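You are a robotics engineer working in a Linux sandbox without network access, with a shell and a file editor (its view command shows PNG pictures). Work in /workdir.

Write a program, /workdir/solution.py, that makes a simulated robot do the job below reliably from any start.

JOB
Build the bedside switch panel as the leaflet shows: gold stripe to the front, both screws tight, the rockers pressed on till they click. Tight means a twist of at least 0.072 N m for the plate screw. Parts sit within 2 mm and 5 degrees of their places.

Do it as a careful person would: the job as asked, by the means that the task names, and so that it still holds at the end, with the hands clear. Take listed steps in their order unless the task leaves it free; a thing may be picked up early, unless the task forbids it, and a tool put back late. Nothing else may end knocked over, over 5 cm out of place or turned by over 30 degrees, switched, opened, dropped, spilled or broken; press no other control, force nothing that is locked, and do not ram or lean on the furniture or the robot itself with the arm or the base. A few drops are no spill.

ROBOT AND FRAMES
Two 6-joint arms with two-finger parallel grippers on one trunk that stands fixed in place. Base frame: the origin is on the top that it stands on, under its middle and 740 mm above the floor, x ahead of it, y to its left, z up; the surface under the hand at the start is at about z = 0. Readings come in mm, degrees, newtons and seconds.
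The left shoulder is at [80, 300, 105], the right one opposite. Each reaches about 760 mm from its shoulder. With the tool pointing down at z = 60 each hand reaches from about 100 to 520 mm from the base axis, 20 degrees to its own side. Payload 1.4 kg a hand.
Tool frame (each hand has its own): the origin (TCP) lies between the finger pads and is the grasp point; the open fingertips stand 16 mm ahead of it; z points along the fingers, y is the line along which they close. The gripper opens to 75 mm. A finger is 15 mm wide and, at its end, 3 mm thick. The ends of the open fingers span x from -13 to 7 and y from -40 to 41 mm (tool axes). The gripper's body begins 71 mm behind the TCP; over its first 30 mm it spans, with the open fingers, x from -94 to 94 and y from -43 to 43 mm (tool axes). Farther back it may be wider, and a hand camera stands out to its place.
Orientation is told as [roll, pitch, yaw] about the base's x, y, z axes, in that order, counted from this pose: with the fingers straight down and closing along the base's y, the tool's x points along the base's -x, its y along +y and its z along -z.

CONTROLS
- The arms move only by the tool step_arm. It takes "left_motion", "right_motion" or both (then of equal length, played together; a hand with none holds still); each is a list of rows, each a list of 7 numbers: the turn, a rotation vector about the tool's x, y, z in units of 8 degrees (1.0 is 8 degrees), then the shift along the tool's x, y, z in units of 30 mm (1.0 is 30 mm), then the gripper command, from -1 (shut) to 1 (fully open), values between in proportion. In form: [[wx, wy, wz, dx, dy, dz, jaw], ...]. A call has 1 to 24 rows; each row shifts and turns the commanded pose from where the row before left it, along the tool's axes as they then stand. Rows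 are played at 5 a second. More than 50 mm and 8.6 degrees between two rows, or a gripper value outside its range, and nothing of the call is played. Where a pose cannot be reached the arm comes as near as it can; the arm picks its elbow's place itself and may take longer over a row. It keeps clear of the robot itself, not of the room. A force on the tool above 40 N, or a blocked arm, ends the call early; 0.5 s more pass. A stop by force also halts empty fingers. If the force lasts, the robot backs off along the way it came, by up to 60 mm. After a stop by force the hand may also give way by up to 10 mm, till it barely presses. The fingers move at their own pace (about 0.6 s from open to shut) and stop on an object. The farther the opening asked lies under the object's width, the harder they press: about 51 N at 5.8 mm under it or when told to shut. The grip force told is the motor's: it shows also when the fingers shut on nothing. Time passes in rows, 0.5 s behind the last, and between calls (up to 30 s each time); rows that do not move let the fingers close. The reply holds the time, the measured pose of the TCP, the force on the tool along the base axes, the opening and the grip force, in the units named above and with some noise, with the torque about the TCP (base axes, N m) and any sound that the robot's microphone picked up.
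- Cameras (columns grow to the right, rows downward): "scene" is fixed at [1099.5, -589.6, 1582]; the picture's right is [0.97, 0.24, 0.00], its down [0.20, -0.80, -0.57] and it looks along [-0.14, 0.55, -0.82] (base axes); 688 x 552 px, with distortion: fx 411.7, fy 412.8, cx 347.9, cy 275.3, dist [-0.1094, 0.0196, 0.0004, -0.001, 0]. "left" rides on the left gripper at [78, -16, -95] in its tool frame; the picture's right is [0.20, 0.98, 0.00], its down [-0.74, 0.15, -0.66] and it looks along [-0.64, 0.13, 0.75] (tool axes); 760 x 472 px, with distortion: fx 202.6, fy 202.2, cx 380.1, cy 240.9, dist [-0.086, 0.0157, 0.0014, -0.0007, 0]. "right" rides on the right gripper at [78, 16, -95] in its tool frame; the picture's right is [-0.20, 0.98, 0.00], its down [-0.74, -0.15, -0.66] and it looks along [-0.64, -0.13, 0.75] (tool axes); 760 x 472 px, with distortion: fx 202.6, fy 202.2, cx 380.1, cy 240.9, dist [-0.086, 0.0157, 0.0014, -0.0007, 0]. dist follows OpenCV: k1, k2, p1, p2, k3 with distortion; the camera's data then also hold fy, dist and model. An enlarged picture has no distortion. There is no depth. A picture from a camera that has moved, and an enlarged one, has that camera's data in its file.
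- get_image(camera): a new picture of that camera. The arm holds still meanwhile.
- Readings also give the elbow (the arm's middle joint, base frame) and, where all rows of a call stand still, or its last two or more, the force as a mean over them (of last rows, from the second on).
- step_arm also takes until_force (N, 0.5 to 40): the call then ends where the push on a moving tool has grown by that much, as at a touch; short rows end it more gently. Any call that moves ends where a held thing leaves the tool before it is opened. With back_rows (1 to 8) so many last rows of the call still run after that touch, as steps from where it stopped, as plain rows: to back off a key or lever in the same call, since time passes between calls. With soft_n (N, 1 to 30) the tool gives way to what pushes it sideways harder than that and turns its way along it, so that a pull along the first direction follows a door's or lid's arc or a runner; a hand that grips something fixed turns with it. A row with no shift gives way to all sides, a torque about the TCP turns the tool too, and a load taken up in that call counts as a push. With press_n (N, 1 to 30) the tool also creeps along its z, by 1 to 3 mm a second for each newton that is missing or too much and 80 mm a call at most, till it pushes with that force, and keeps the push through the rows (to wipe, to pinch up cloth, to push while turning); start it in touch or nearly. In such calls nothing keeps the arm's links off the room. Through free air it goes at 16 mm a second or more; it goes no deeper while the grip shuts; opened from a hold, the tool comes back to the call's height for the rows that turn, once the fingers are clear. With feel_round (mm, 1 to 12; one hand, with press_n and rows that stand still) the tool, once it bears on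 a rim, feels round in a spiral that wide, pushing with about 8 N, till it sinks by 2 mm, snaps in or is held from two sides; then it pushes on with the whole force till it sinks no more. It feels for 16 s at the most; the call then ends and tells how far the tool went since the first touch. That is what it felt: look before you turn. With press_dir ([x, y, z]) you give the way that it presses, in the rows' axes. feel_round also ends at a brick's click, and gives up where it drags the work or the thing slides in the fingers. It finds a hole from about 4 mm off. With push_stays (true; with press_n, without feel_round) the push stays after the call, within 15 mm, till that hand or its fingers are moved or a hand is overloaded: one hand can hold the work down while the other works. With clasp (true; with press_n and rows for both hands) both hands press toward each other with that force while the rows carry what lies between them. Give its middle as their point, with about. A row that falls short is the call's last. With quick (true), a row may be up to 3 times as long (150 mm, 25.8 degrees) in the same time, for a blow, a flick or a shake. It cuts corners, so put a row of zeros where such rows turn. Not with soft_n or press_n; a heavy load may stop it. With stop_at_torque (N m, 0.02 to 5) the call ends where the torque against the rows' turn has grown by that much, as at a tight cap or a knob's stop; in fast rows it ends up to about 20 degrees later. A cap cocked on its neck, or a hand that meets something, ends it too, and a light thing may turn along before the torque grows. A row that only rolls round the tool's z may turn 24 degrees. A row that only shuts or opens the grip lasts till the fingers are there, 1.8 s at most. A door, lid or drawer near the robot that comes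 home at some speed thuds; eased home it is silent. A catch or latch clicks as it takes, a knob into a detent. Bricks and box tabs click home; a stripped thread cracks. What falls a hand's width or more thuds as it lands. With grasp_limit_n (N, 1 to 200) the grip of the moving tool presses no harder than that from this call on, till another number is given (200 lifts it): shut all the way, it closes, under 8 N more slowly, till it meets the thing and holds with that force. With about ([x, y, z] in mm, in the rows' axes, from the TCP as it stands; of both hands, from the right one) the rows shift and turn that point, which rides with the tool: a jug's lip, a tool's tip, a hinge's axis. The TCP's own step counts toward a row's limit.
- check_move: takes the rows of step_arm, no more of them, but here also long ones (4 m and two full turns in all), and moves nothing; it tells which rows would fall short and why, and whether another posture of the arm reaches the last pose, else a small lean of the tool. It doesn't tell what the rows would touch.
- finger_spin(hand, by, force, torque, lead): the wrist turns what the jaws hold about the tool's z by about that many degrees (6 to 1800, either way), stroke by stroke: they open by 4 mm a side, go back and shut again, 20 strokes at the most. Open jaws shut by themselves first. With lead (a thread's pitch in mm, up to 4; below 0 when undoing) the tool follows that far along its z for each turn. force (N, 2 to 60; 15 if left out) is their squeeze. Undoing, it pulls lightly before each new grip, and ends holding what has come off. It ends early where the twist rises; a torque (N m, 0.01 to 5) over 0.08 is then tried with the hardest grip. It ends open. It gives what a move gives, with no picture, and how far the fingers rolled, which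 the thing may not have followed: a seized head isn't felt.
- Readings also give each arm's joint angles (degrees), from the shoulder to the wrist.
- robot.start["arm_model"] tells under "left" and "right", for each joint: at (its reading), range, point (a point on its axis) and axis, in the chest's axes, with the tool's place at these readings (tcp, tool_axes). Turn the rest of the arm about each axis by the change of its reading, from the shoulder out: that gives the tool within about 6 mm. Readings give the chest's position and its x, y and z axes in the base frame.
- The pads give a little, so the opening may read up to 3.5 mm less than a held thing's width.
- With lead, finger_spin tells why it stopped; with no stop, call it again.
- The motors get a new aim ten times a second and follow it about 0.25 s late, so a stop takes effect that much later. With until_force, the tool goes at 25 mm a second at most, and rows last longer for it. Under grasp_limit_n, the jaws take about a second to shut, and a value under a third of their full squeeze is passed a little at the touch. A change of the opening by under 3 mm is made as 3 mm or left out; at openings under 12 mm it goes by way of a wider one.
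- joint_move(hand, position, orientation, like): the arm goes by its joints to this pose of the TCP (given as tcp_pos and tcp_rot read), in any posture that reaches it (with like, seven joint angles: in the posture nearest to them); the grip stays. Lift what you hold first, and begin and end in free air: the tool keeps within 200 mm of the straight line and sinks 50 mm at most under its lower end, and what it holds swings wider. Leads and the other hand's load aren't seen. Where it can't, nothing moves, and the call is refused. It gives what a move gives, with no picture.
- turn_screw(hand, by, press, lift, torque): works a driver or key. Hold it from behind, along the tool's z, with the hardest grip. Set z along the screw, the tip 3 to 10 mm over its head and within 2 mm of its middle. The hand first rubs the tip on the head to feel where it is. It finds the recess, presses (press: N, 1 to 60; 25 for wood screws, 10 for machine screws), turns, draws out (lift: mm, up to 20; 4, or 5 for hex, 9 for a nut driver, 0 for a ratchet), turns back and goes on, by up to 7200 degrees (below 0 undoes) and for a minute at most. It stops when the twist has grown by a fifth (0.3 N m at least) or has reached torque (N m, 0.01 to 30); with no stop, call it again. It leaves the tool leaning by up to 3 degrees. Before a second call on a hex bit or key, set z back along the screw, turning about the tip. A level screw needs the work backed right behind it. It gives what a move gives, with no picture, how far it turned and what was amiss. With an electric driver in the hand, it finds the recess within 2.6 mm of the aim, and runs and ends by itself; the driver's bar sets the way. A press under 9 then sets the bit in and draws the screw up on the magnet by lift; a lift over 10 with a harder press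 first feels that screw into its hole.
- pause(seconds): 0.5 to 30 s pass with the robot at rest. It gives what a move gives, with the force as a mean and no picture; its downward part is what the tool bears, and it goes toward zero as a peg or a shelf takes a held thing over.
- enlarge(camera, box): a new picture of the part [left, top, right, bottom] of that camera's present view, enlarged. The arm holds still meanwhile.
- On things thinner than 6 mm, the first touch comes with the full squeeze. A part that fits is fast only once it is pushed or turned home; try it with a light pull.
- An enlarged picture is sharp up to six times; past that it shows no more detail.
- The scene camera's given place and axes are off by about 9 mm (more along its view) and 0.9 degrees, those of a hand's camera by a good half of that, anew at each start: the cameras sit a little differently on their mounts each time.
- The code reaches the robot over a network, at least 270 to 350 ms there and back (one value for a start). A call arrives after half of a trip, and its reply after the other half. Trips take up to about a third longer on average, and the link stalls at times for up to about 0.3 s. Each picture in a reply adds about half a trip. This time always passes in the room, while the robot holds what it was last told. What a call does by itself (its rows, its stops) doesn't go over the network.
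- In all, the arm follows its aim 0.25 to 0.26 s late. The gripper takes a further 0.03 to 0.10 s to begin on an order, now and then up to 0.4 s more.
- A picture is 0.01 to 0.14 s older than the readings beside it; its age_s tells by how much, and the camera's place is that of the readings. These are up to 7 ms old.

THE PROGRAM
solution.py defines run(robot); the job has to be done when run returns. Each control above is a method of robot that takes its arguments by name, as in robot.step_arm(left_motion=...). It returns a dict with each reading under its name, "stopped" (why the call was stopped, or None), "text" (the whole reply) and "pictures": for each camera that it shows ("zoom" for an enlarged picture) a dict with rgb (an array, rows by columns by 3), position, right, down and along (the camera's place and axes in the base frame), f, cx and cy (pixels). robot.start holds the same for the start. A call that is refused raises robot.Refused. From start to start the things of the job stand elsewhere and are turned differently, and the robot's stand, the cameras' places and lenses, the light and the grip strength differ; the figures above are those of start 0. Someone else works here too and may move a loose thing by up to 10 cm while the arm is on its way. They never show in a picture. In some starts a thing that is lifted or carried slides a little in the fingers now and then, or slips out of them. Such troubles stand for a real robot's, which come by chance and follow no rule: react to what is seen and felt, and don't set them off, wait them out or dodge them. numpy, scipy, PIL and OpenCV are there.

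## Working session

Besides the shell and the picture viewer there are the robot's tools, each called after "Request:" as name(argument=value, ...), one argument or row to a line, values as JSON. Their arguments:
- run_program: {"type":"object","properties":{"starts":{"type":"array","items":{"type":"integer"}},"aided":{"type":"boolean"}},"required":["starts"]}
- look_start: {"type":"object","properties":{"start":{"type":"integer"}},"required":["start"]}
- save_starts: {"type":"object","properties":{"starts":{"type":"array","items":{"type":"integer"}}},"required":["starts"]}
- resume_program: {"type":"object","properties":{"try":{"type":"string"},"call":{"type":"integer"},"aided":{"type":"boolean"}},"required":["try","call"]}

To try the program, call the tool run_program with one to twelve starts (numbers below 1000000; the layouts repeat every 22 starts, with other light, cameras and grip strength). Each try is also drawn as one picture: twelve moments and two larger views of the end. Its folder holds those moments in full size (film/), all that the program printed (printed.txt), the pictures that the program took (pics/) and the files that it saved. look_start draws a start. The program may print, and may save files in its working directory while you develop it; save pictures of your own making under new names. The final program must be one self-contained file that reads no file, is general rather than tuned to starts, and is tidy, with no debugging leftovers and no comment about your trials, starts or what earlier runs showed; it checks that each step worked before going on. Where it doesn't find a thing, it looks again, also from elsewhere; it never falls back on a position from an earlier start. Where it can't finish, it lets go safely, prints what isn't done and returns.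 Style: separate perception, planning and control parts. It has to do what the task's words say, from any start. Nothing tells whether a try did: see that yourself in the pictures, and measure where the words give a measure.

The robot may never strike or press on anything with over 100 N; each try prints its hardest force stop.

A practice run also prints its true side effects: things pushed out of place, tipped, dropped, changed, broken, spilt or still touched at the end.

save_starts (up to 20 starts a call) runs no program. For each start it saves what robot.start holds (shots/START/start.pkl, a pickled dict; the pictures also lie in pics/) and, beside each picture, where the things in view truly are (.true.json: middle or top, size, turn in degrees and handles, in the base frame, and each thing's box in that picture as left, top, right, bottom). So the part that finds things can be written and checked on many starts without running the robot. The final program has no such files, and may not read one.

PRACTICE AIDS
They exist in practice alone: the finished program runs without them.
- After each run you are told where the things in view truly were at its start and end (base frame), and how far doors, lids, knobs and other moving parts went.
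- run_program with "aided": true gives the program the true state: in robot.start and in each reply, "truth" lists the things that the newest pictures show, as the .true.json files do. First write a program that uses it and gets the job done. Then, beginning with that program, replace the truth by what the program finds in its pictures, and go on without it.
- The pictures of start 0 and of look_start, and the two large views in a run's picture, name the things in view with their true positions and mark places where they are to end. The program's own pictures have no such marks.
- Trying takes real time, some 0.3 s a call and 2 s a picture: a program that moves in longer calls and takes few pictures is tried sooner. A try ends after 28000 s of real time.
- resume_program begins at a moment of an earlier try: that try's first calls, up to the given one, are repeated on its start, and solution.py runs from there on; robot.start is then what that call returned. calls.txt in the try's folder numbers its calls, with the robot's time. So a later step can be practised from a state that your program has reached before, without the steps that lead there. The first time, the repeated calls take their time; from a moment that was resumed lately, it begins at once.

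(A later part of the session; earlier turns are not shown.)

```bash
cd /workdir && ls && wc -l src/*.py
```

```text
data
dev.py
mk.sh
mkx.sh
montage.py
pics
py
runs
shots
show.py
solution.py
src
start0
tmp
vis.py
  209 src/arm.py
  148 src/bench.py
  141 src/build.py
  147 src/calib.py
   37 src/devlog.py
  175 src/geom.py
  126 src/parts.py
  109 src/plan.py
  211 src/plan2.py
   59 src/plan3.py
  142 src/things.py
  335 src/vision.py
 1839 total
```

```bash
cd /workdir && cat src/geom.py src/vision.py
```

```text
import heapq
import itertools
import time

import cv2
import numpy as np
from scipy import ndimage
from scipy.optimize import least_squares
from scipy.spatial import ConvexHull
from scipy.spatial.transform import Rotation

# ======================================================================================
# Geometry and kinematics (mm and degrees; poses are 4 x 4 matrices)
# ======================================================================================

DOWN = np.diag([-1.0, 1.0, -1.0])
X, Y, Z = np.eye(3)


def unit(v):
    return v / (np.linalg.norm(v, axis=-1, keepdims=True) + 1e-12)


def dot(a, b):
    return np.einsum("...i,...i->...", a, b)


def rot(axis, degrees):
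    """Rotation matrix about a coordinate axis ('x', 'y' or 'z')."""
    c, s = np.cos(np.radians(degrees)), np.sin(np.radians(degrees))
    i, j = {"x": (1, 2), "y": (2, 0), "z": (0, 1)}[axis]
    R = np.eye(3)
    R[i, i], R[i, j], R[j, i], R[j, j] = c, -s, s, c
    return R


def from_rotvec(degrees):
    return cv2.Rodrigues(np.radians(np.asarray(degrees, float)))[0]


def rotvec(R):
    return np.degrees(Rotation.from_matrix(R[:3, :3]).as_rotvec())


def pose(p=(0, 0, 0), R=None):
    T = np.eye(4)
    T[:3, 3] = p
    if R is not None:
        T[:3, :3] = R
    return T


def flat_pose(x, y, z, yaw):
    return pose((x, y, z), rot("z", yaw))


def inv(T):
    return pose(-T[:3, :3].T @ T[:3, 3], T[:3, :3].T)


def apply(T, points):
    return np.asarray(points, float) @ T[:3, :3].T + T[:3, 3]


def shifted(T, d):
    return pose(T[:3, 3] + d, T[:3, :3])


def yaw_of(T):
    return np.degrees(np.arctan2(T[1, 0] - T[0, 1], T[0, 0] + T[1, 1]))


def tilt_of(T):
    return np.degrees(np.arccos(np.clip(abs(T[2, 2]), 0, 1)))


def wrap(degrees, period=360.0):
    return (degrees + period / 2) % period - period / 2


def twist(T):
    """Shift and rotation vector of a pose, as six numbers."""
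    return np.r_[T[:3, 3], rotvec(T)]


def from_twist(v):
    return pose(v[:3], from_rotvec(v[3:]))


def blend(A, B, t):
    """The pose at fraction t of the straight way from A to B."""
    turn = rotvec(A[:3, :3].T @ B[:3, :3])
    return pose(A[:3, 3] + t * (B[:3, 3] - A[:3, 3]), A[:3, :3] @ from_rotvec(t * turn))


def spread(a, b, step):
    count = int(np.ceil(np.linalg.norm(np.subtract(b, a)) / step)) + 1
    return np.linspace(a, b, max(count, 2))


def reading_pose(position, angles):
    return pose(position, rot("z", angles[2]) @ rot("y", angles[1]) @ rot("x", angles[0]) @ DOWN)


def reading_angles(T):
    return Rotation.from_matrix(T[:3, :3] @ DOWN).as_euler("xyz", degrees=True)


class Kinematics:
    """One arm: base turn, shoulder, elbow, wrist pitch, wrist swing and tool roll."""

    LOW = np.array([-148.0, -88.0, 2.0, -88.0, 2.0, -118.0])
    HIGH = np.array([173.0, 118.0, 175.0, 88.0, 178.0, 118.0])
    MASSES = np.array([0.0, 1.5, 1.0, 0.35, 0.0, 0.7])
    SHOULDER = (20.0, 105.0)
    UPPER, FORE, WRIST, HAND, OFFSET = 264.0, (245.0, 60.0), 74.0, 166.3, 44.0

    def __init__(self, side):
        self.sign = 1.0 if side == "left" else -1.0
        self.base = np.array([60.0, 300.0 * self.sign, 0.0])

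    def frames(self, q):
        """Point and axis of each joint, and the tool's pose."""
        s = self.sign
        R1 = rot("z", -s * q[0])
        R2 = R1 @ rot("y", q[1])
        R3 = R2 @ rot("y", q[2] - 90)
        R4 = R3 @ rot("y", q[3] - 90)
        R5 = R4 @ rot("x", s * (q[4] - 90))
        R6 = R5 @ rot("z", s * q[5])
        p2 = self.base + R1 @ [self.SHOULDER[0], 0, self.SHOULDER[1]]
        p3 = p2 + R2[:, 2] * self.UPPER
        p4 = p3 + R3 @ [self.FORE[0], 0, self.FORE[1]]
        p5 = p4 - R4[:, 2] * self.WRIST
        tcp = p5 + R6 @ [-self.OFFSET, 0, -self.HAND]
        points = np.array([self.base, p2, p3, p4, p5, p5])
        axes = np.array([-s * R1[:, 2], R1[:, 1], R1[:, 1], R1[:, 1], s * R4[:, 0], s * R5[:, 2]])
        return points, axes, pose(tcp, R6 @ DOWN)

    def forward(self, q):
        return self.frames(q)[2]

    def gravity(self, q):
        """Rough torque of the links' weight on each joint, in N m."""
        points, axes, tool = self.frames(q)
        centres = np.array([points[1], (points[1] + 2 * points[2]) / 3, (points[2] + 2 * points[3]) / 3,
                            points[4], points[4], apply(tool, (-38, 0, -100))])
        pulls = np.cumsum((self.MASSES[:, None] * centres)[::-1], 0)[::-1] - np.cumsum(self.MASSES[::-1])[::-1, None] * points
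        return dot(np.cross(pulls, (0, 0, -0.00981)), axes)

    def inverse(self, T):
        """Joint angles (elbow up) and the reach left over in mm, negative when out of reach."""
        s = self.sign
        x, z = T[:3, 0], T[:3, 2]
        p5 = T[:3, 3] - self.OFFSET * x - self.HAND * z - self.base
        heading = np.arctan2(p5[1], p5[0])
        out = np.array([np.cos(heading), np.sin(heading), 0.0])
        side = np.array([-out[1], out[0], 0.0])
        lean = np.arctan2(z @ out, -z[2])
        swing = np.arcsin(np.clip(z @ side, -1, 1))
        axis5 = np.cos(lean) * out + [0, 0, np.sin(lean)]
        roll = np.arctan2(np.cross(axis5, -x) @ -z, axis5 @ -x)
        r = p5 @ out - self.WRIST * np.sin(lean) - self.SHOULDER[0]
        h = p5[2] + self.WRIST * np.cos(lean) - self.SHOULDER[1]
        fore, span = np.hypot(*self.FORE), np.hypot(r, h)
        bend = np.arccos(np.clip((span ** 2 - self.UPPER ** 2 - fore ** 2) / (2 * self.UPPER * fore), -1, 1))
        q2 = np.arctan2(r, h) - np.arctan2(fore * np.sin(bend), self.UPPER + fore * np.cos(bend))
        q3 = bend + np.arctan2(self.FORE[1], self.FORE[0])
        q = np.degrees([-s * heading, q2, q3, np.pi - lean - q2 - q3, np.pi / 2 + s * swing, s * roll])
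        return q, self.UPPER + fore - span

    def margin(self, T):
        """Room left at this pose, in degrees, to the nearest joint limit or the stretched elbow."""
        q, spare = self.inverse(T)
        return min((q - self.LOW).min(), (self.HIGH - q).min(), (spare - 8.0) * 0.7)


# ======================================================================================
# Perception: pictures, edge models and fitting
# ======================================================================================


class Picture:
    """A picture with its lens. `told` is the camera's pose as read, `pose` as best known."""

    def __init__(self, data):
        self.rgb = np.ascontiguousarray(data["rgb"])
        self.size = np.array(self.rgb.shape[1::-1])
        self.focal = np.array([data["f"], data.get("fy", data["f"])], float)
        self.centre = np.array([data["cx"], data["cy"]], float)
        self.dist = np.array(data.get("dist", np.zeros(5)), float)
        u, _, vt = np.linalg.svd(np.array([data["right"], data["down"], data["along"]], float).T)
        self.told = pose(data["position"], u @ vt)
        self.pose = self.told
        self.hidden_by = []
        self.smooth = cv2.GaussianBlur(self.rgb.astype(np.float32), (0, 0), 0.7)
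        self._maps = {}

    def project(self, points):
        """Pixels of base-frame points; far outside the picture for points behind the lens."""
        c = (np.asarray(points, float) - self.pose[:3, 3]) @ self.pose[:3, :3]
        depth = np.maximum(c[..., 2], 1e-3)
        x, y = c[..., 0] / depth, c[..., 1] / depth
        if self.dist.any():
            k1, k2, p1, p2, _ = self.dist
            r2 = np.minimum(x * x + y * y, 12.0)
            gain = 1 + r2 * (k1 + k2 * r2)
            x, y = x * gain + 2 * p1 * x * y + p2 * (r2 + 2 * x * x), y * gain + p1 * (r2 + 2 * y * y) + 2 * p2 * x * y
        return np.clip(np.stack([x, y], -1) * self.focal + self.centre, -2e4, 2e4)

    def rays(self, uv):
        """Base-frame directions through these pixels."""
        K = np.array([[self.focal[0], 0, self.centre[0]], [0, self.focal[1], self.centre[1]], [0, 0, 1]])
        stop = (cv2.TERM_CRITERIA_COUNT, 30, 0)
        xy = cv2.undistortPointsIter(np.asarray(uv, float).reshape(-1, 1, 2), K, self.dist, None, None, stop)[:, 0]
        return unit(np.c_[xy, np.ones(len(xy))] @ self.pose[:3, :3].T)

    def on_level(self, uv, z):
        d = self.rays(uv)
        return self.pose[:3, 3] + d * ((z - self.pose[2, 3]) / np.minimum(d[:, 2:], -1e-3))

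    def inside(self, uv, rim=3):
        return ((uv >= rim) & (uv <= self.size - 1 - rim)).all(-1)

    def read(self, uv):
        """Colours at an array of pixels."""
        flat = np.asarray(uv, np.float32).reshape(-1, 2)
        rows = np.resize(flat, (-(-len(flat) // 1024), 1024, 2))
        values = cv2.remap(self.smooth, rows, None, cv2.INTER_LINEAR, borderMode=cv2.BORDER_REPLICATE)
        return values.reshape(-1, 3)[:len(flat)].reshape(np.shape(uv)[:-1] + (3,))

    def open_view(self, points):
        """Which points lie in the part of a hand camera's whole view that the hand leaves free."""
        uv = self.project(points)
        return self.inside(uv, 8) & (uv[:, 1] < 215 + np.maximum(np.abs(uv[:, 0] - self.centre[0]) - 150, 0))

    def clear(self, points, others=()):
        """Which points lie in the picture with nothing known in front of them."""
        ok = self.inside(self.project(points))
        for shape, T in list(self.hidden_by) + list(others):
            back = inv(T)
            ok[ok] = ~shape.hides(apply(back, points[ok]), apply(back, self.pose[:3, 3]))
        return ok

    def edge_maps(self, spread):
        """Edge strength (0 to 1) for each of 12 directions, widened by `spread` pixels."""
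        if spread not in self._maps:
            shrink = max(1, spread // 2)
            img = cv2.resize(self.smooth, None, fx=1 / shrink, fy=1 / shrink, interpolation=cv2.INTER_AREA)
            gx, gy = (cv2.Sobel(img, cv2.CV_32F, i, 1 - i, scale=0.125) for i in (1, 0))
            xx, xy, yy = (cv2.blur(dot(a, b), (3, 3)) for a, b in ((gx, gx), (gx, gy), (gy, gy)))
            level = cv2.blur(img.mean(2), (5, 5)) + 25.0
            reach = max(1, round(spread / shrink))
            maps = []
            for a in np.arange(12) * np.pi / 12:
                c, s = np.cos(a), np.sin(a)
                across = np.sqrt(np.maximum(c * c * xx + 2 * c * s * xy + s * s * yy, 0))
                along = np.sqrt(np.maximum(s * s * xx - 2 * c * s * xy + c * c * yy, 0))
                g = (np.maximum(across - 1.8 * along, 0) / level).astype(np.float32)
                g = cv2.dilate(g / (g + 0.06), np.ones((2 * reach - 1,) * 2, np.uint8))
                maps.append(np.pad(cv2.GaussianBlur(g, (0, 0), 0.6 * reach), 1))
            self._maps[spread] = shrink, np.array(maps)
        return self._maps[spread]


class Shape:
    """A thing's edges and the convex solids that hide what lies behind them."""

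    def __init__(self):
        self.edges = np.zeros((0, 14))
        self.solids = []
        self.corners = np.zeros((0, 3))

    def line(self, a, b, n1, n2=None, fillet=0.0, weight=1.0):
        """An edge between faces with these normals; a painted line has only one."""
        row = np.r_[a, b, n1, n1 if n2 is None else n2, fillet, weight]
        self.edges = np.vstack([self.edges, row])
        return self

    def solid(self, points):
        points = np.asarray(points, float)
        planes = np.unique(ConvexHull(points).equations.round(5), axis=0)
        self.solids.append(planes)
        self.corners = np.vstack([self.corners, points])
        return self

    def cuboid(self, xs, ys, zs):
        return self.solid([[x, y, z] for x in xs for y in ys for z in zs])

    def rim(self, xs, ys, z, face=Z, out=1, fillet=0.0, weight=1.0, gap=0.5):
        """A level rectangle of edges: out is 1 round a block, -1 round an opening, 0 for paint."""
        for side, y in zip((-1, 1), ys):
            self.line((xs[0] + gap, y, z), (xs[1] - gap, y, z), face, side * out * Y if out else None, fillet, weight)
        for side, x in zip((-1, 1), xs):
            self.line((x, ys[0] + gap, z), (x, ys[1] - gap, z), face, side * out * X if out else None, fillet, weight)
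        return self

    def block(self, xs, ys, zs, fillet=0.0, corner=None, weight=1.0, foot=0.3, filled=True):
        corner = fillet if corner is None else corner
        self.rim(xs, ys, zs[1], Z, 1, fillet, weight, corner + 0.5)
        if foot:
            self.rim(xs, ys, zs[0], -Z, 1, 0.0, weight * foot, corner + 0.5)
        if zs[1] - zs[0] > 2 * fillet + 3:
            for i, x in zip((-1, 1), xs):
                for j, y in zip((-1, 1), ys):
                    self.line((x, y, zs[0] + 0.5), (x, y, zs[1] - fillet - 0.5), i * X, j * Y, corner, weight)
        return self.cuboid(xs, ys, zs) if filled else self

    def circle(self, centre, radius, face=Z, out=0, fillet=0.0, weight=1.0, count=16):
        for a in np.arange(count) * 2 * np.pi / count:
            radial, along = np.array([np.cos(a), np.sin(a), 0]), np.array([-np.sin(a), np.cos(a), 0])
            middle, half = centre + radius * radial, along * radius * np.pi / count * 0.7
            self.line(middle - half, middle + half, face, out * radial if out else None, fillet, weight)
        return self

    def rod(self, x, y, zs, radius, weight=1.0):
        """An upright cylinder, seen by its two outlines."""
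        for a, b in (zs, zs[::-1]):
            self.line((x, y, a), (x, y, b), np.zeros(3), None, radius, weight)
        ring = [(x + radius * np.cos(a), y + radius * np.sin(a)) for a in np.arange(8) * np.pi / 4]
        return self.solid([(*p, z) for p in ring for z in zs])

    def add(self, other, T=np.eye(4), weight=1.0):
        """Join another shape, standing at pose T in this one's frame."""
        e, R = other.edges, T[:3, :3]
        if weight:
            moved = np.c_[apply(T, e[:, 0:3]), apply(T, e[:, 3:6]), e[:, 6:9] @ R.T, e[:, 9:12] @ R.T,
                          e[:, 12], e[:, 13] * weight]
            self.edges = np.vstack([self.edges, moved])
        for planes in other.solids:
            normals = planes[:, :3] @ R.T
            self.solids.append(np.c_[normals, planes[:, 3] - normals @ T[:3, 3]])
        self.corners = np.vstack([self.corners, apply(T, other.corners)])
        return self

    def hides(self, points, eye, slack=0.12):
        """Whether the way from each point to the eye leads through a solid."""
        hidden = np.zeros(len(points), bool)
        for planes in self.solids:
            start = points @ planes[:, :3].T + planes[:, 3] + slack
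            rate = (eye - points) @ planes[:, :3].T
            t = -start / np.where(np.abs(rate) < 1e-9, 1e-9, rate)
            enter = np.where(rate < 0, t, 0).max(1, initial=0)
            leave = np.where(rate >= 0, t, 1).min(1, initial=1)
            hidden |= enter < leave
        return hidden

    def outline(self, index, fraction, eye):
        """Points, directions and weights of edge samples as they show from the eye."""
        e = self.edges[index]
        n1, n2, fillet = e[:, 6:9], e[:, 9:12], e[:, 12:13]
        along = unit(e[:, 3:6] - e[:, 0:3])
        points = e[:, 0:3] + fraction[:, None] * (e[:, 3:6] - e[:, 0:3])
        view = unit(eye - points)
        f1, f2 = dot(n1, view), dot(n2, view)
        is_rod, is_paint = ~n1.any(1), dot(n1, n2) > 0.99
        crease = (np.minimum(f1, f2) > 0) & ~is_paint
        sideways = unit(np.cross(along, view))
        sideways *= np.where(is_rod | (dot(sideways, n1 + n2) > 0), 1, -1)[:, None]
        bulge = np.where(crease[:, None], unit(n1 + n2), sideways)
        points = points + fillet * (bulge - (n1 + n2))
        weight = e[:, 13] * (is_rod | (np.maximum(f1, f2) > 0.08)) * np.where(crease & (fillet[:, 0] > 0.4), 0.25, 1)
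        return points, along, weight, points + fillet * (n1 + n2 + is_rod[:, None] * 0.1 * bulge) * 0.6

    def samples(self, T, pic, step, others=()):
        """Edge samples about `step` pixels apart that the picture shows of this shape at pose T."""
        a, b = self.edges[:, 0:3], self.edges[:, 3:6]
        distance = np.linalg.norm(apply(T, (a + b) / 2) - pic.pose[:3, 3], axis=1)
        length = np.linalg.norm(b - a, axis=1) * pic.focal[0] / np.maximum(distance, 60)
        count = np.clip(np.round(length / step), 1, 200).astype(int)
        index = np.repeat(np.arange(len(a)), count)
        fraction = (np.arange(len(index)) - np.repeat(np.cumsum(count) - count, count) + 0.5) / count[index]
        eye = apply(inv(T), pic.pose[:3, 3])
        _, _, weight, outer = self.outline(index, fraction, eye)
        ok = weight > 0
        ok[ok] = pic.clear(apply(T, outer[ok]), others)
        ok[ok] = ~self.hides(outer[ok], eye)
        return index[ok], fraction[ok], np.minimum(length / step, 1)[index[ok]]


class Trace:
    """The visible edge samples of a shape in one picture."""

    def __init__(self, shape, T, pic, step=6.0, others=()):
        self.pic = pic
        self.index, self.fraction, share = shape.samples(T, pic, step, others)
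        local, along, weight, _ = shape.outline(self.index, self.fraction, apply(inv(T), pic.pose[:3, 3]))
        self.points, self.weight = apply(T, local), weight * share
        self.uv = pic.project(self.points)
        self.slope = np.stack([pic.project(self.points + 0.1 * a) - self.uv for a in np.eye(3)], -1) * 10
        tangent = unit(np.einsum("nij,nj->ni", self.slope, along @ T[:3, :3].T))
        self.normal = np.c_[-tangent[:, 1], tangent[:, 0]]

    def motion(self, centre):
        """Pixel motion (n x 2 x 6) for shifts in mm and turns in degrees about the centre."""
        turn = np.cross((self.points - centre)[:, None, :], self.slope) * np.pi / 180
        return np.concatenate([self.slope, turn], 2)

    def peaks(self, reach, keep=4):
        """Offsets along the normals, and strengths from 0 to 1, of the picture's edges near each sample."""
        steps = np.arange(-reach - 2, reach + 3)
        line = self.uv[:, None] + steps[:, None] * self.normal[:, None]
        tangent = np.c_[self.normal[:, 1], -self.normal[:, 0]][:, None]
        colours = sum(self.pic.read(line + t * tangent) for t in (-2, -1, 0, 1, 2)) / 5
        slope = np.linalg.norm(colours[:, 2:] - colours[:, :-2], axis=2) / 2
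        level = ndimage.uniform_filter1d(colours.mean(2), 5, axis=1)[:, 2:-2] + 25.0
        before, here, after = slope[:, :-2], slope[:, 1:-1], slope[:, 2:]
        strength = np.maximum(here - 0.8, 0) / level * ((here > before) & (here >= after))
        strength *= self.pic.inside(line[:, 2:-2], 1)
        offset = steps[2:-2] + 0.5 * (before - after) / np.minimum(before - 2 * here + after, -1e-6)
        best = np.argsort(-strength, axis=1)[:, :keep]
        strength = np.take_along_axis(strength, best, 1)
        return np.take_along_axis(offset, best, 1), strength / (strength + 0.05)


class Fit:
    """A fitted pose, its covariance (shift, then turn, base axes) and the share of edges that were found."""

    def __init__(self, T, covariance, support, amount):
        self.pose, self.covariance, self.support, self.amount = T, covariance, support, amount


def nudged(T, v):
    """T shifted, and turned about its own origin, along the base axes."""
    return pose(T[:3, 3] + v[:3], from_rotvec(v[3:]) @ T[:3, :3])


def difference(T, T0):
    return np.r_[T[:3, 3] - T0[:3, 3], rotvec(T[:3, :3] @ T0[:3, :3].T)]


def refine(shape, T, pics, sigma, others=(), prior=None, reach=0.0):
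    """Pull a shape's pose onto the edges, from up to `reach` mm off. sigma says how far it may lie from the prior."""
    prior = T if prior is None else prior
    sigma = np.asarray(sigma, float)
    stiffness = np.diag(sigma ** -2.0) if sigma.ndim == 1 else np.linalg.inv(sigma)
    normal, support, amount = stiffness, 0.0, 0.0
    scale = max(pic.focal[0] / max(np.linalg.norm(T[:3, 3] - pic.pose[:3, 3]), 120) for pic in pics)
    finest = max(1.0, 0.17 * scale)
    for width in np.geomspace(max(4 * finest, 0.6 * reach * scale), finest, 3):
        traces = [t for t in (Trace(shape, T, p, 6.0, others) for p in pics) if len(t.uv)]
        if not traces:
            break
        offsets, strengths = map(np.vstack, zip(*(t.peaks(int(2.5 * width) + 1) for t in traces)))
        J = np.vstack([np.einsum("ni,nij->nj", t.normal, t.motion(T[:3, 3])) for t in traces])
        weight = np.concatenate([t.weight for t in traces])
        away, v = difference(T, prior), np.zeros(6)
        for w in np.linspace(width, 0.65 * width, 6):
            misfit = offsets - (J @ v)[:, None]
            belief = strengths * np.exp(-0.5 * (misfit / w) ** 2)
            belief /= belief.sum(1, keepdims=True) + 0.3
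            trust = weight * belief.sum(1) / (6.0 * w * w)
            target = (belief * offsets).sum(1) / (belief.sum(1) + 1e-9)
            normal = J.T @ (J * trust[:, None]) + stiffness
            v = np.linalg.solve(normal, J.T @ (trust * target) - stiffness @ away)
        T = nudged(T, v)
        hit = (strengths * np.exp(-0.5 * ((offsets - (J @ v)[:, None]) / (1.2 * finest)) ** 2)).max(1)
        support, amount = weight @ hit / weight.sum(), weight.sum()
    return Fit(T, np.linalg.inv(normal), support, amount)


def lattice(**ranges):
    """All combinations of offsets; each of x, y, z, roll, pitch, yaw is given as (reach, step)."""
    axes = []
    for name in ("x", "y", "z", "roll", "pitch", "yaw"):
        reach, step = ranges.get(name, (0, 1))
        n = int(np.ceil(reach / step - 1e-6))
        axes.append(np.arange(-n, n + 1) * step)
    return np.stack(np.meshgrid(*axes, indexing="ij"), -1).reshape(-1, 6)


def score_offsets(shape, T, pics, offsets, blur, others=(), most=260):
    """How well the shape's edges meet the pictures' edges, for each small offset from T; blur in mm."""
    total, amount = np.zeros(len(offsets)), 1e-6
    for pic in pics:
        trace = Trace(shape, T, pic, 8.0, others)
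        if len(trace.uv) < 4:
            continue
        pick = np.linspace(0, len(trace.uv) - 1, min(most, len(trace.uv))).astype(int)
        scale = np.median(np.linalg.norm(trace.slope, axis=(1, 2))) / np.sqrt(2)
        shrink, maps = pic.edge_maps(int(np.clip(round(blur * scale), 1, 10)))
        motion = (trace.motion(T[:3, 3])[pick] / shrink).astype(np.float32)
        uv = ((trace.uv[pick] + 0.5) / shrink + 1).astype(np.float32)
        turn = np.round(np.arctan2(trace.normal[pick, 1], trace.normal[pick, 0]) * 12 / np.pi).astype(int) % 12
        weight = trace.weight[pick] * len(trace.uv) / len(pick)
        for i in range(0, len(offsets), 4000):
            chunk = offsets[i:i + 4000].astype(np.float32)
            u = np.clip(uv[:, 0] + chunk @ motion[:, 0].T, 0, maps.shape[2] - 1).astype(int)
            v = np.clip(uv[:, 1] + chunk @ motion[:, 1].T, 0, maps.shape[1] - 1).astype(int)
            total[i:i + 4000] += maps[turn, v, u] @ weight
        amount += weight.sum()
    return total / amount


def best_apart(offsets, scores, count, apart):
    """Indices of the best-scoring offsets that lie at least `apart` (six numbers) from one another."""
    scores, chosen = scores.copy(), []
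    while len(chosen) < count and np.isfinite(scores.max()):
        chosen.append(int(scores.argmax()))
        scores[(np.abs(offsets - offsets[chosen[-1]]) <= apart).all(1)] = -np.inf
    return chosen


def locate(shape, T, pics, offsets, blur, sigma, others=(), tries=3):
    """Search the offsets round T, refine the best few and return the best fit."""
    scores = score_offsets(shape, T, pics, offsets, blur, others)
    apart = np.r_[[1.6 * blur] * 3, [4.0] * 3]
    fits = [refine(shape, nudged(T, offsets[i]), pics, sigma, others, T, blur)
            for i in best_apart(offsets, scores, tries, apart)]
    return max(fits, key=lambda fit: fit.support)
```

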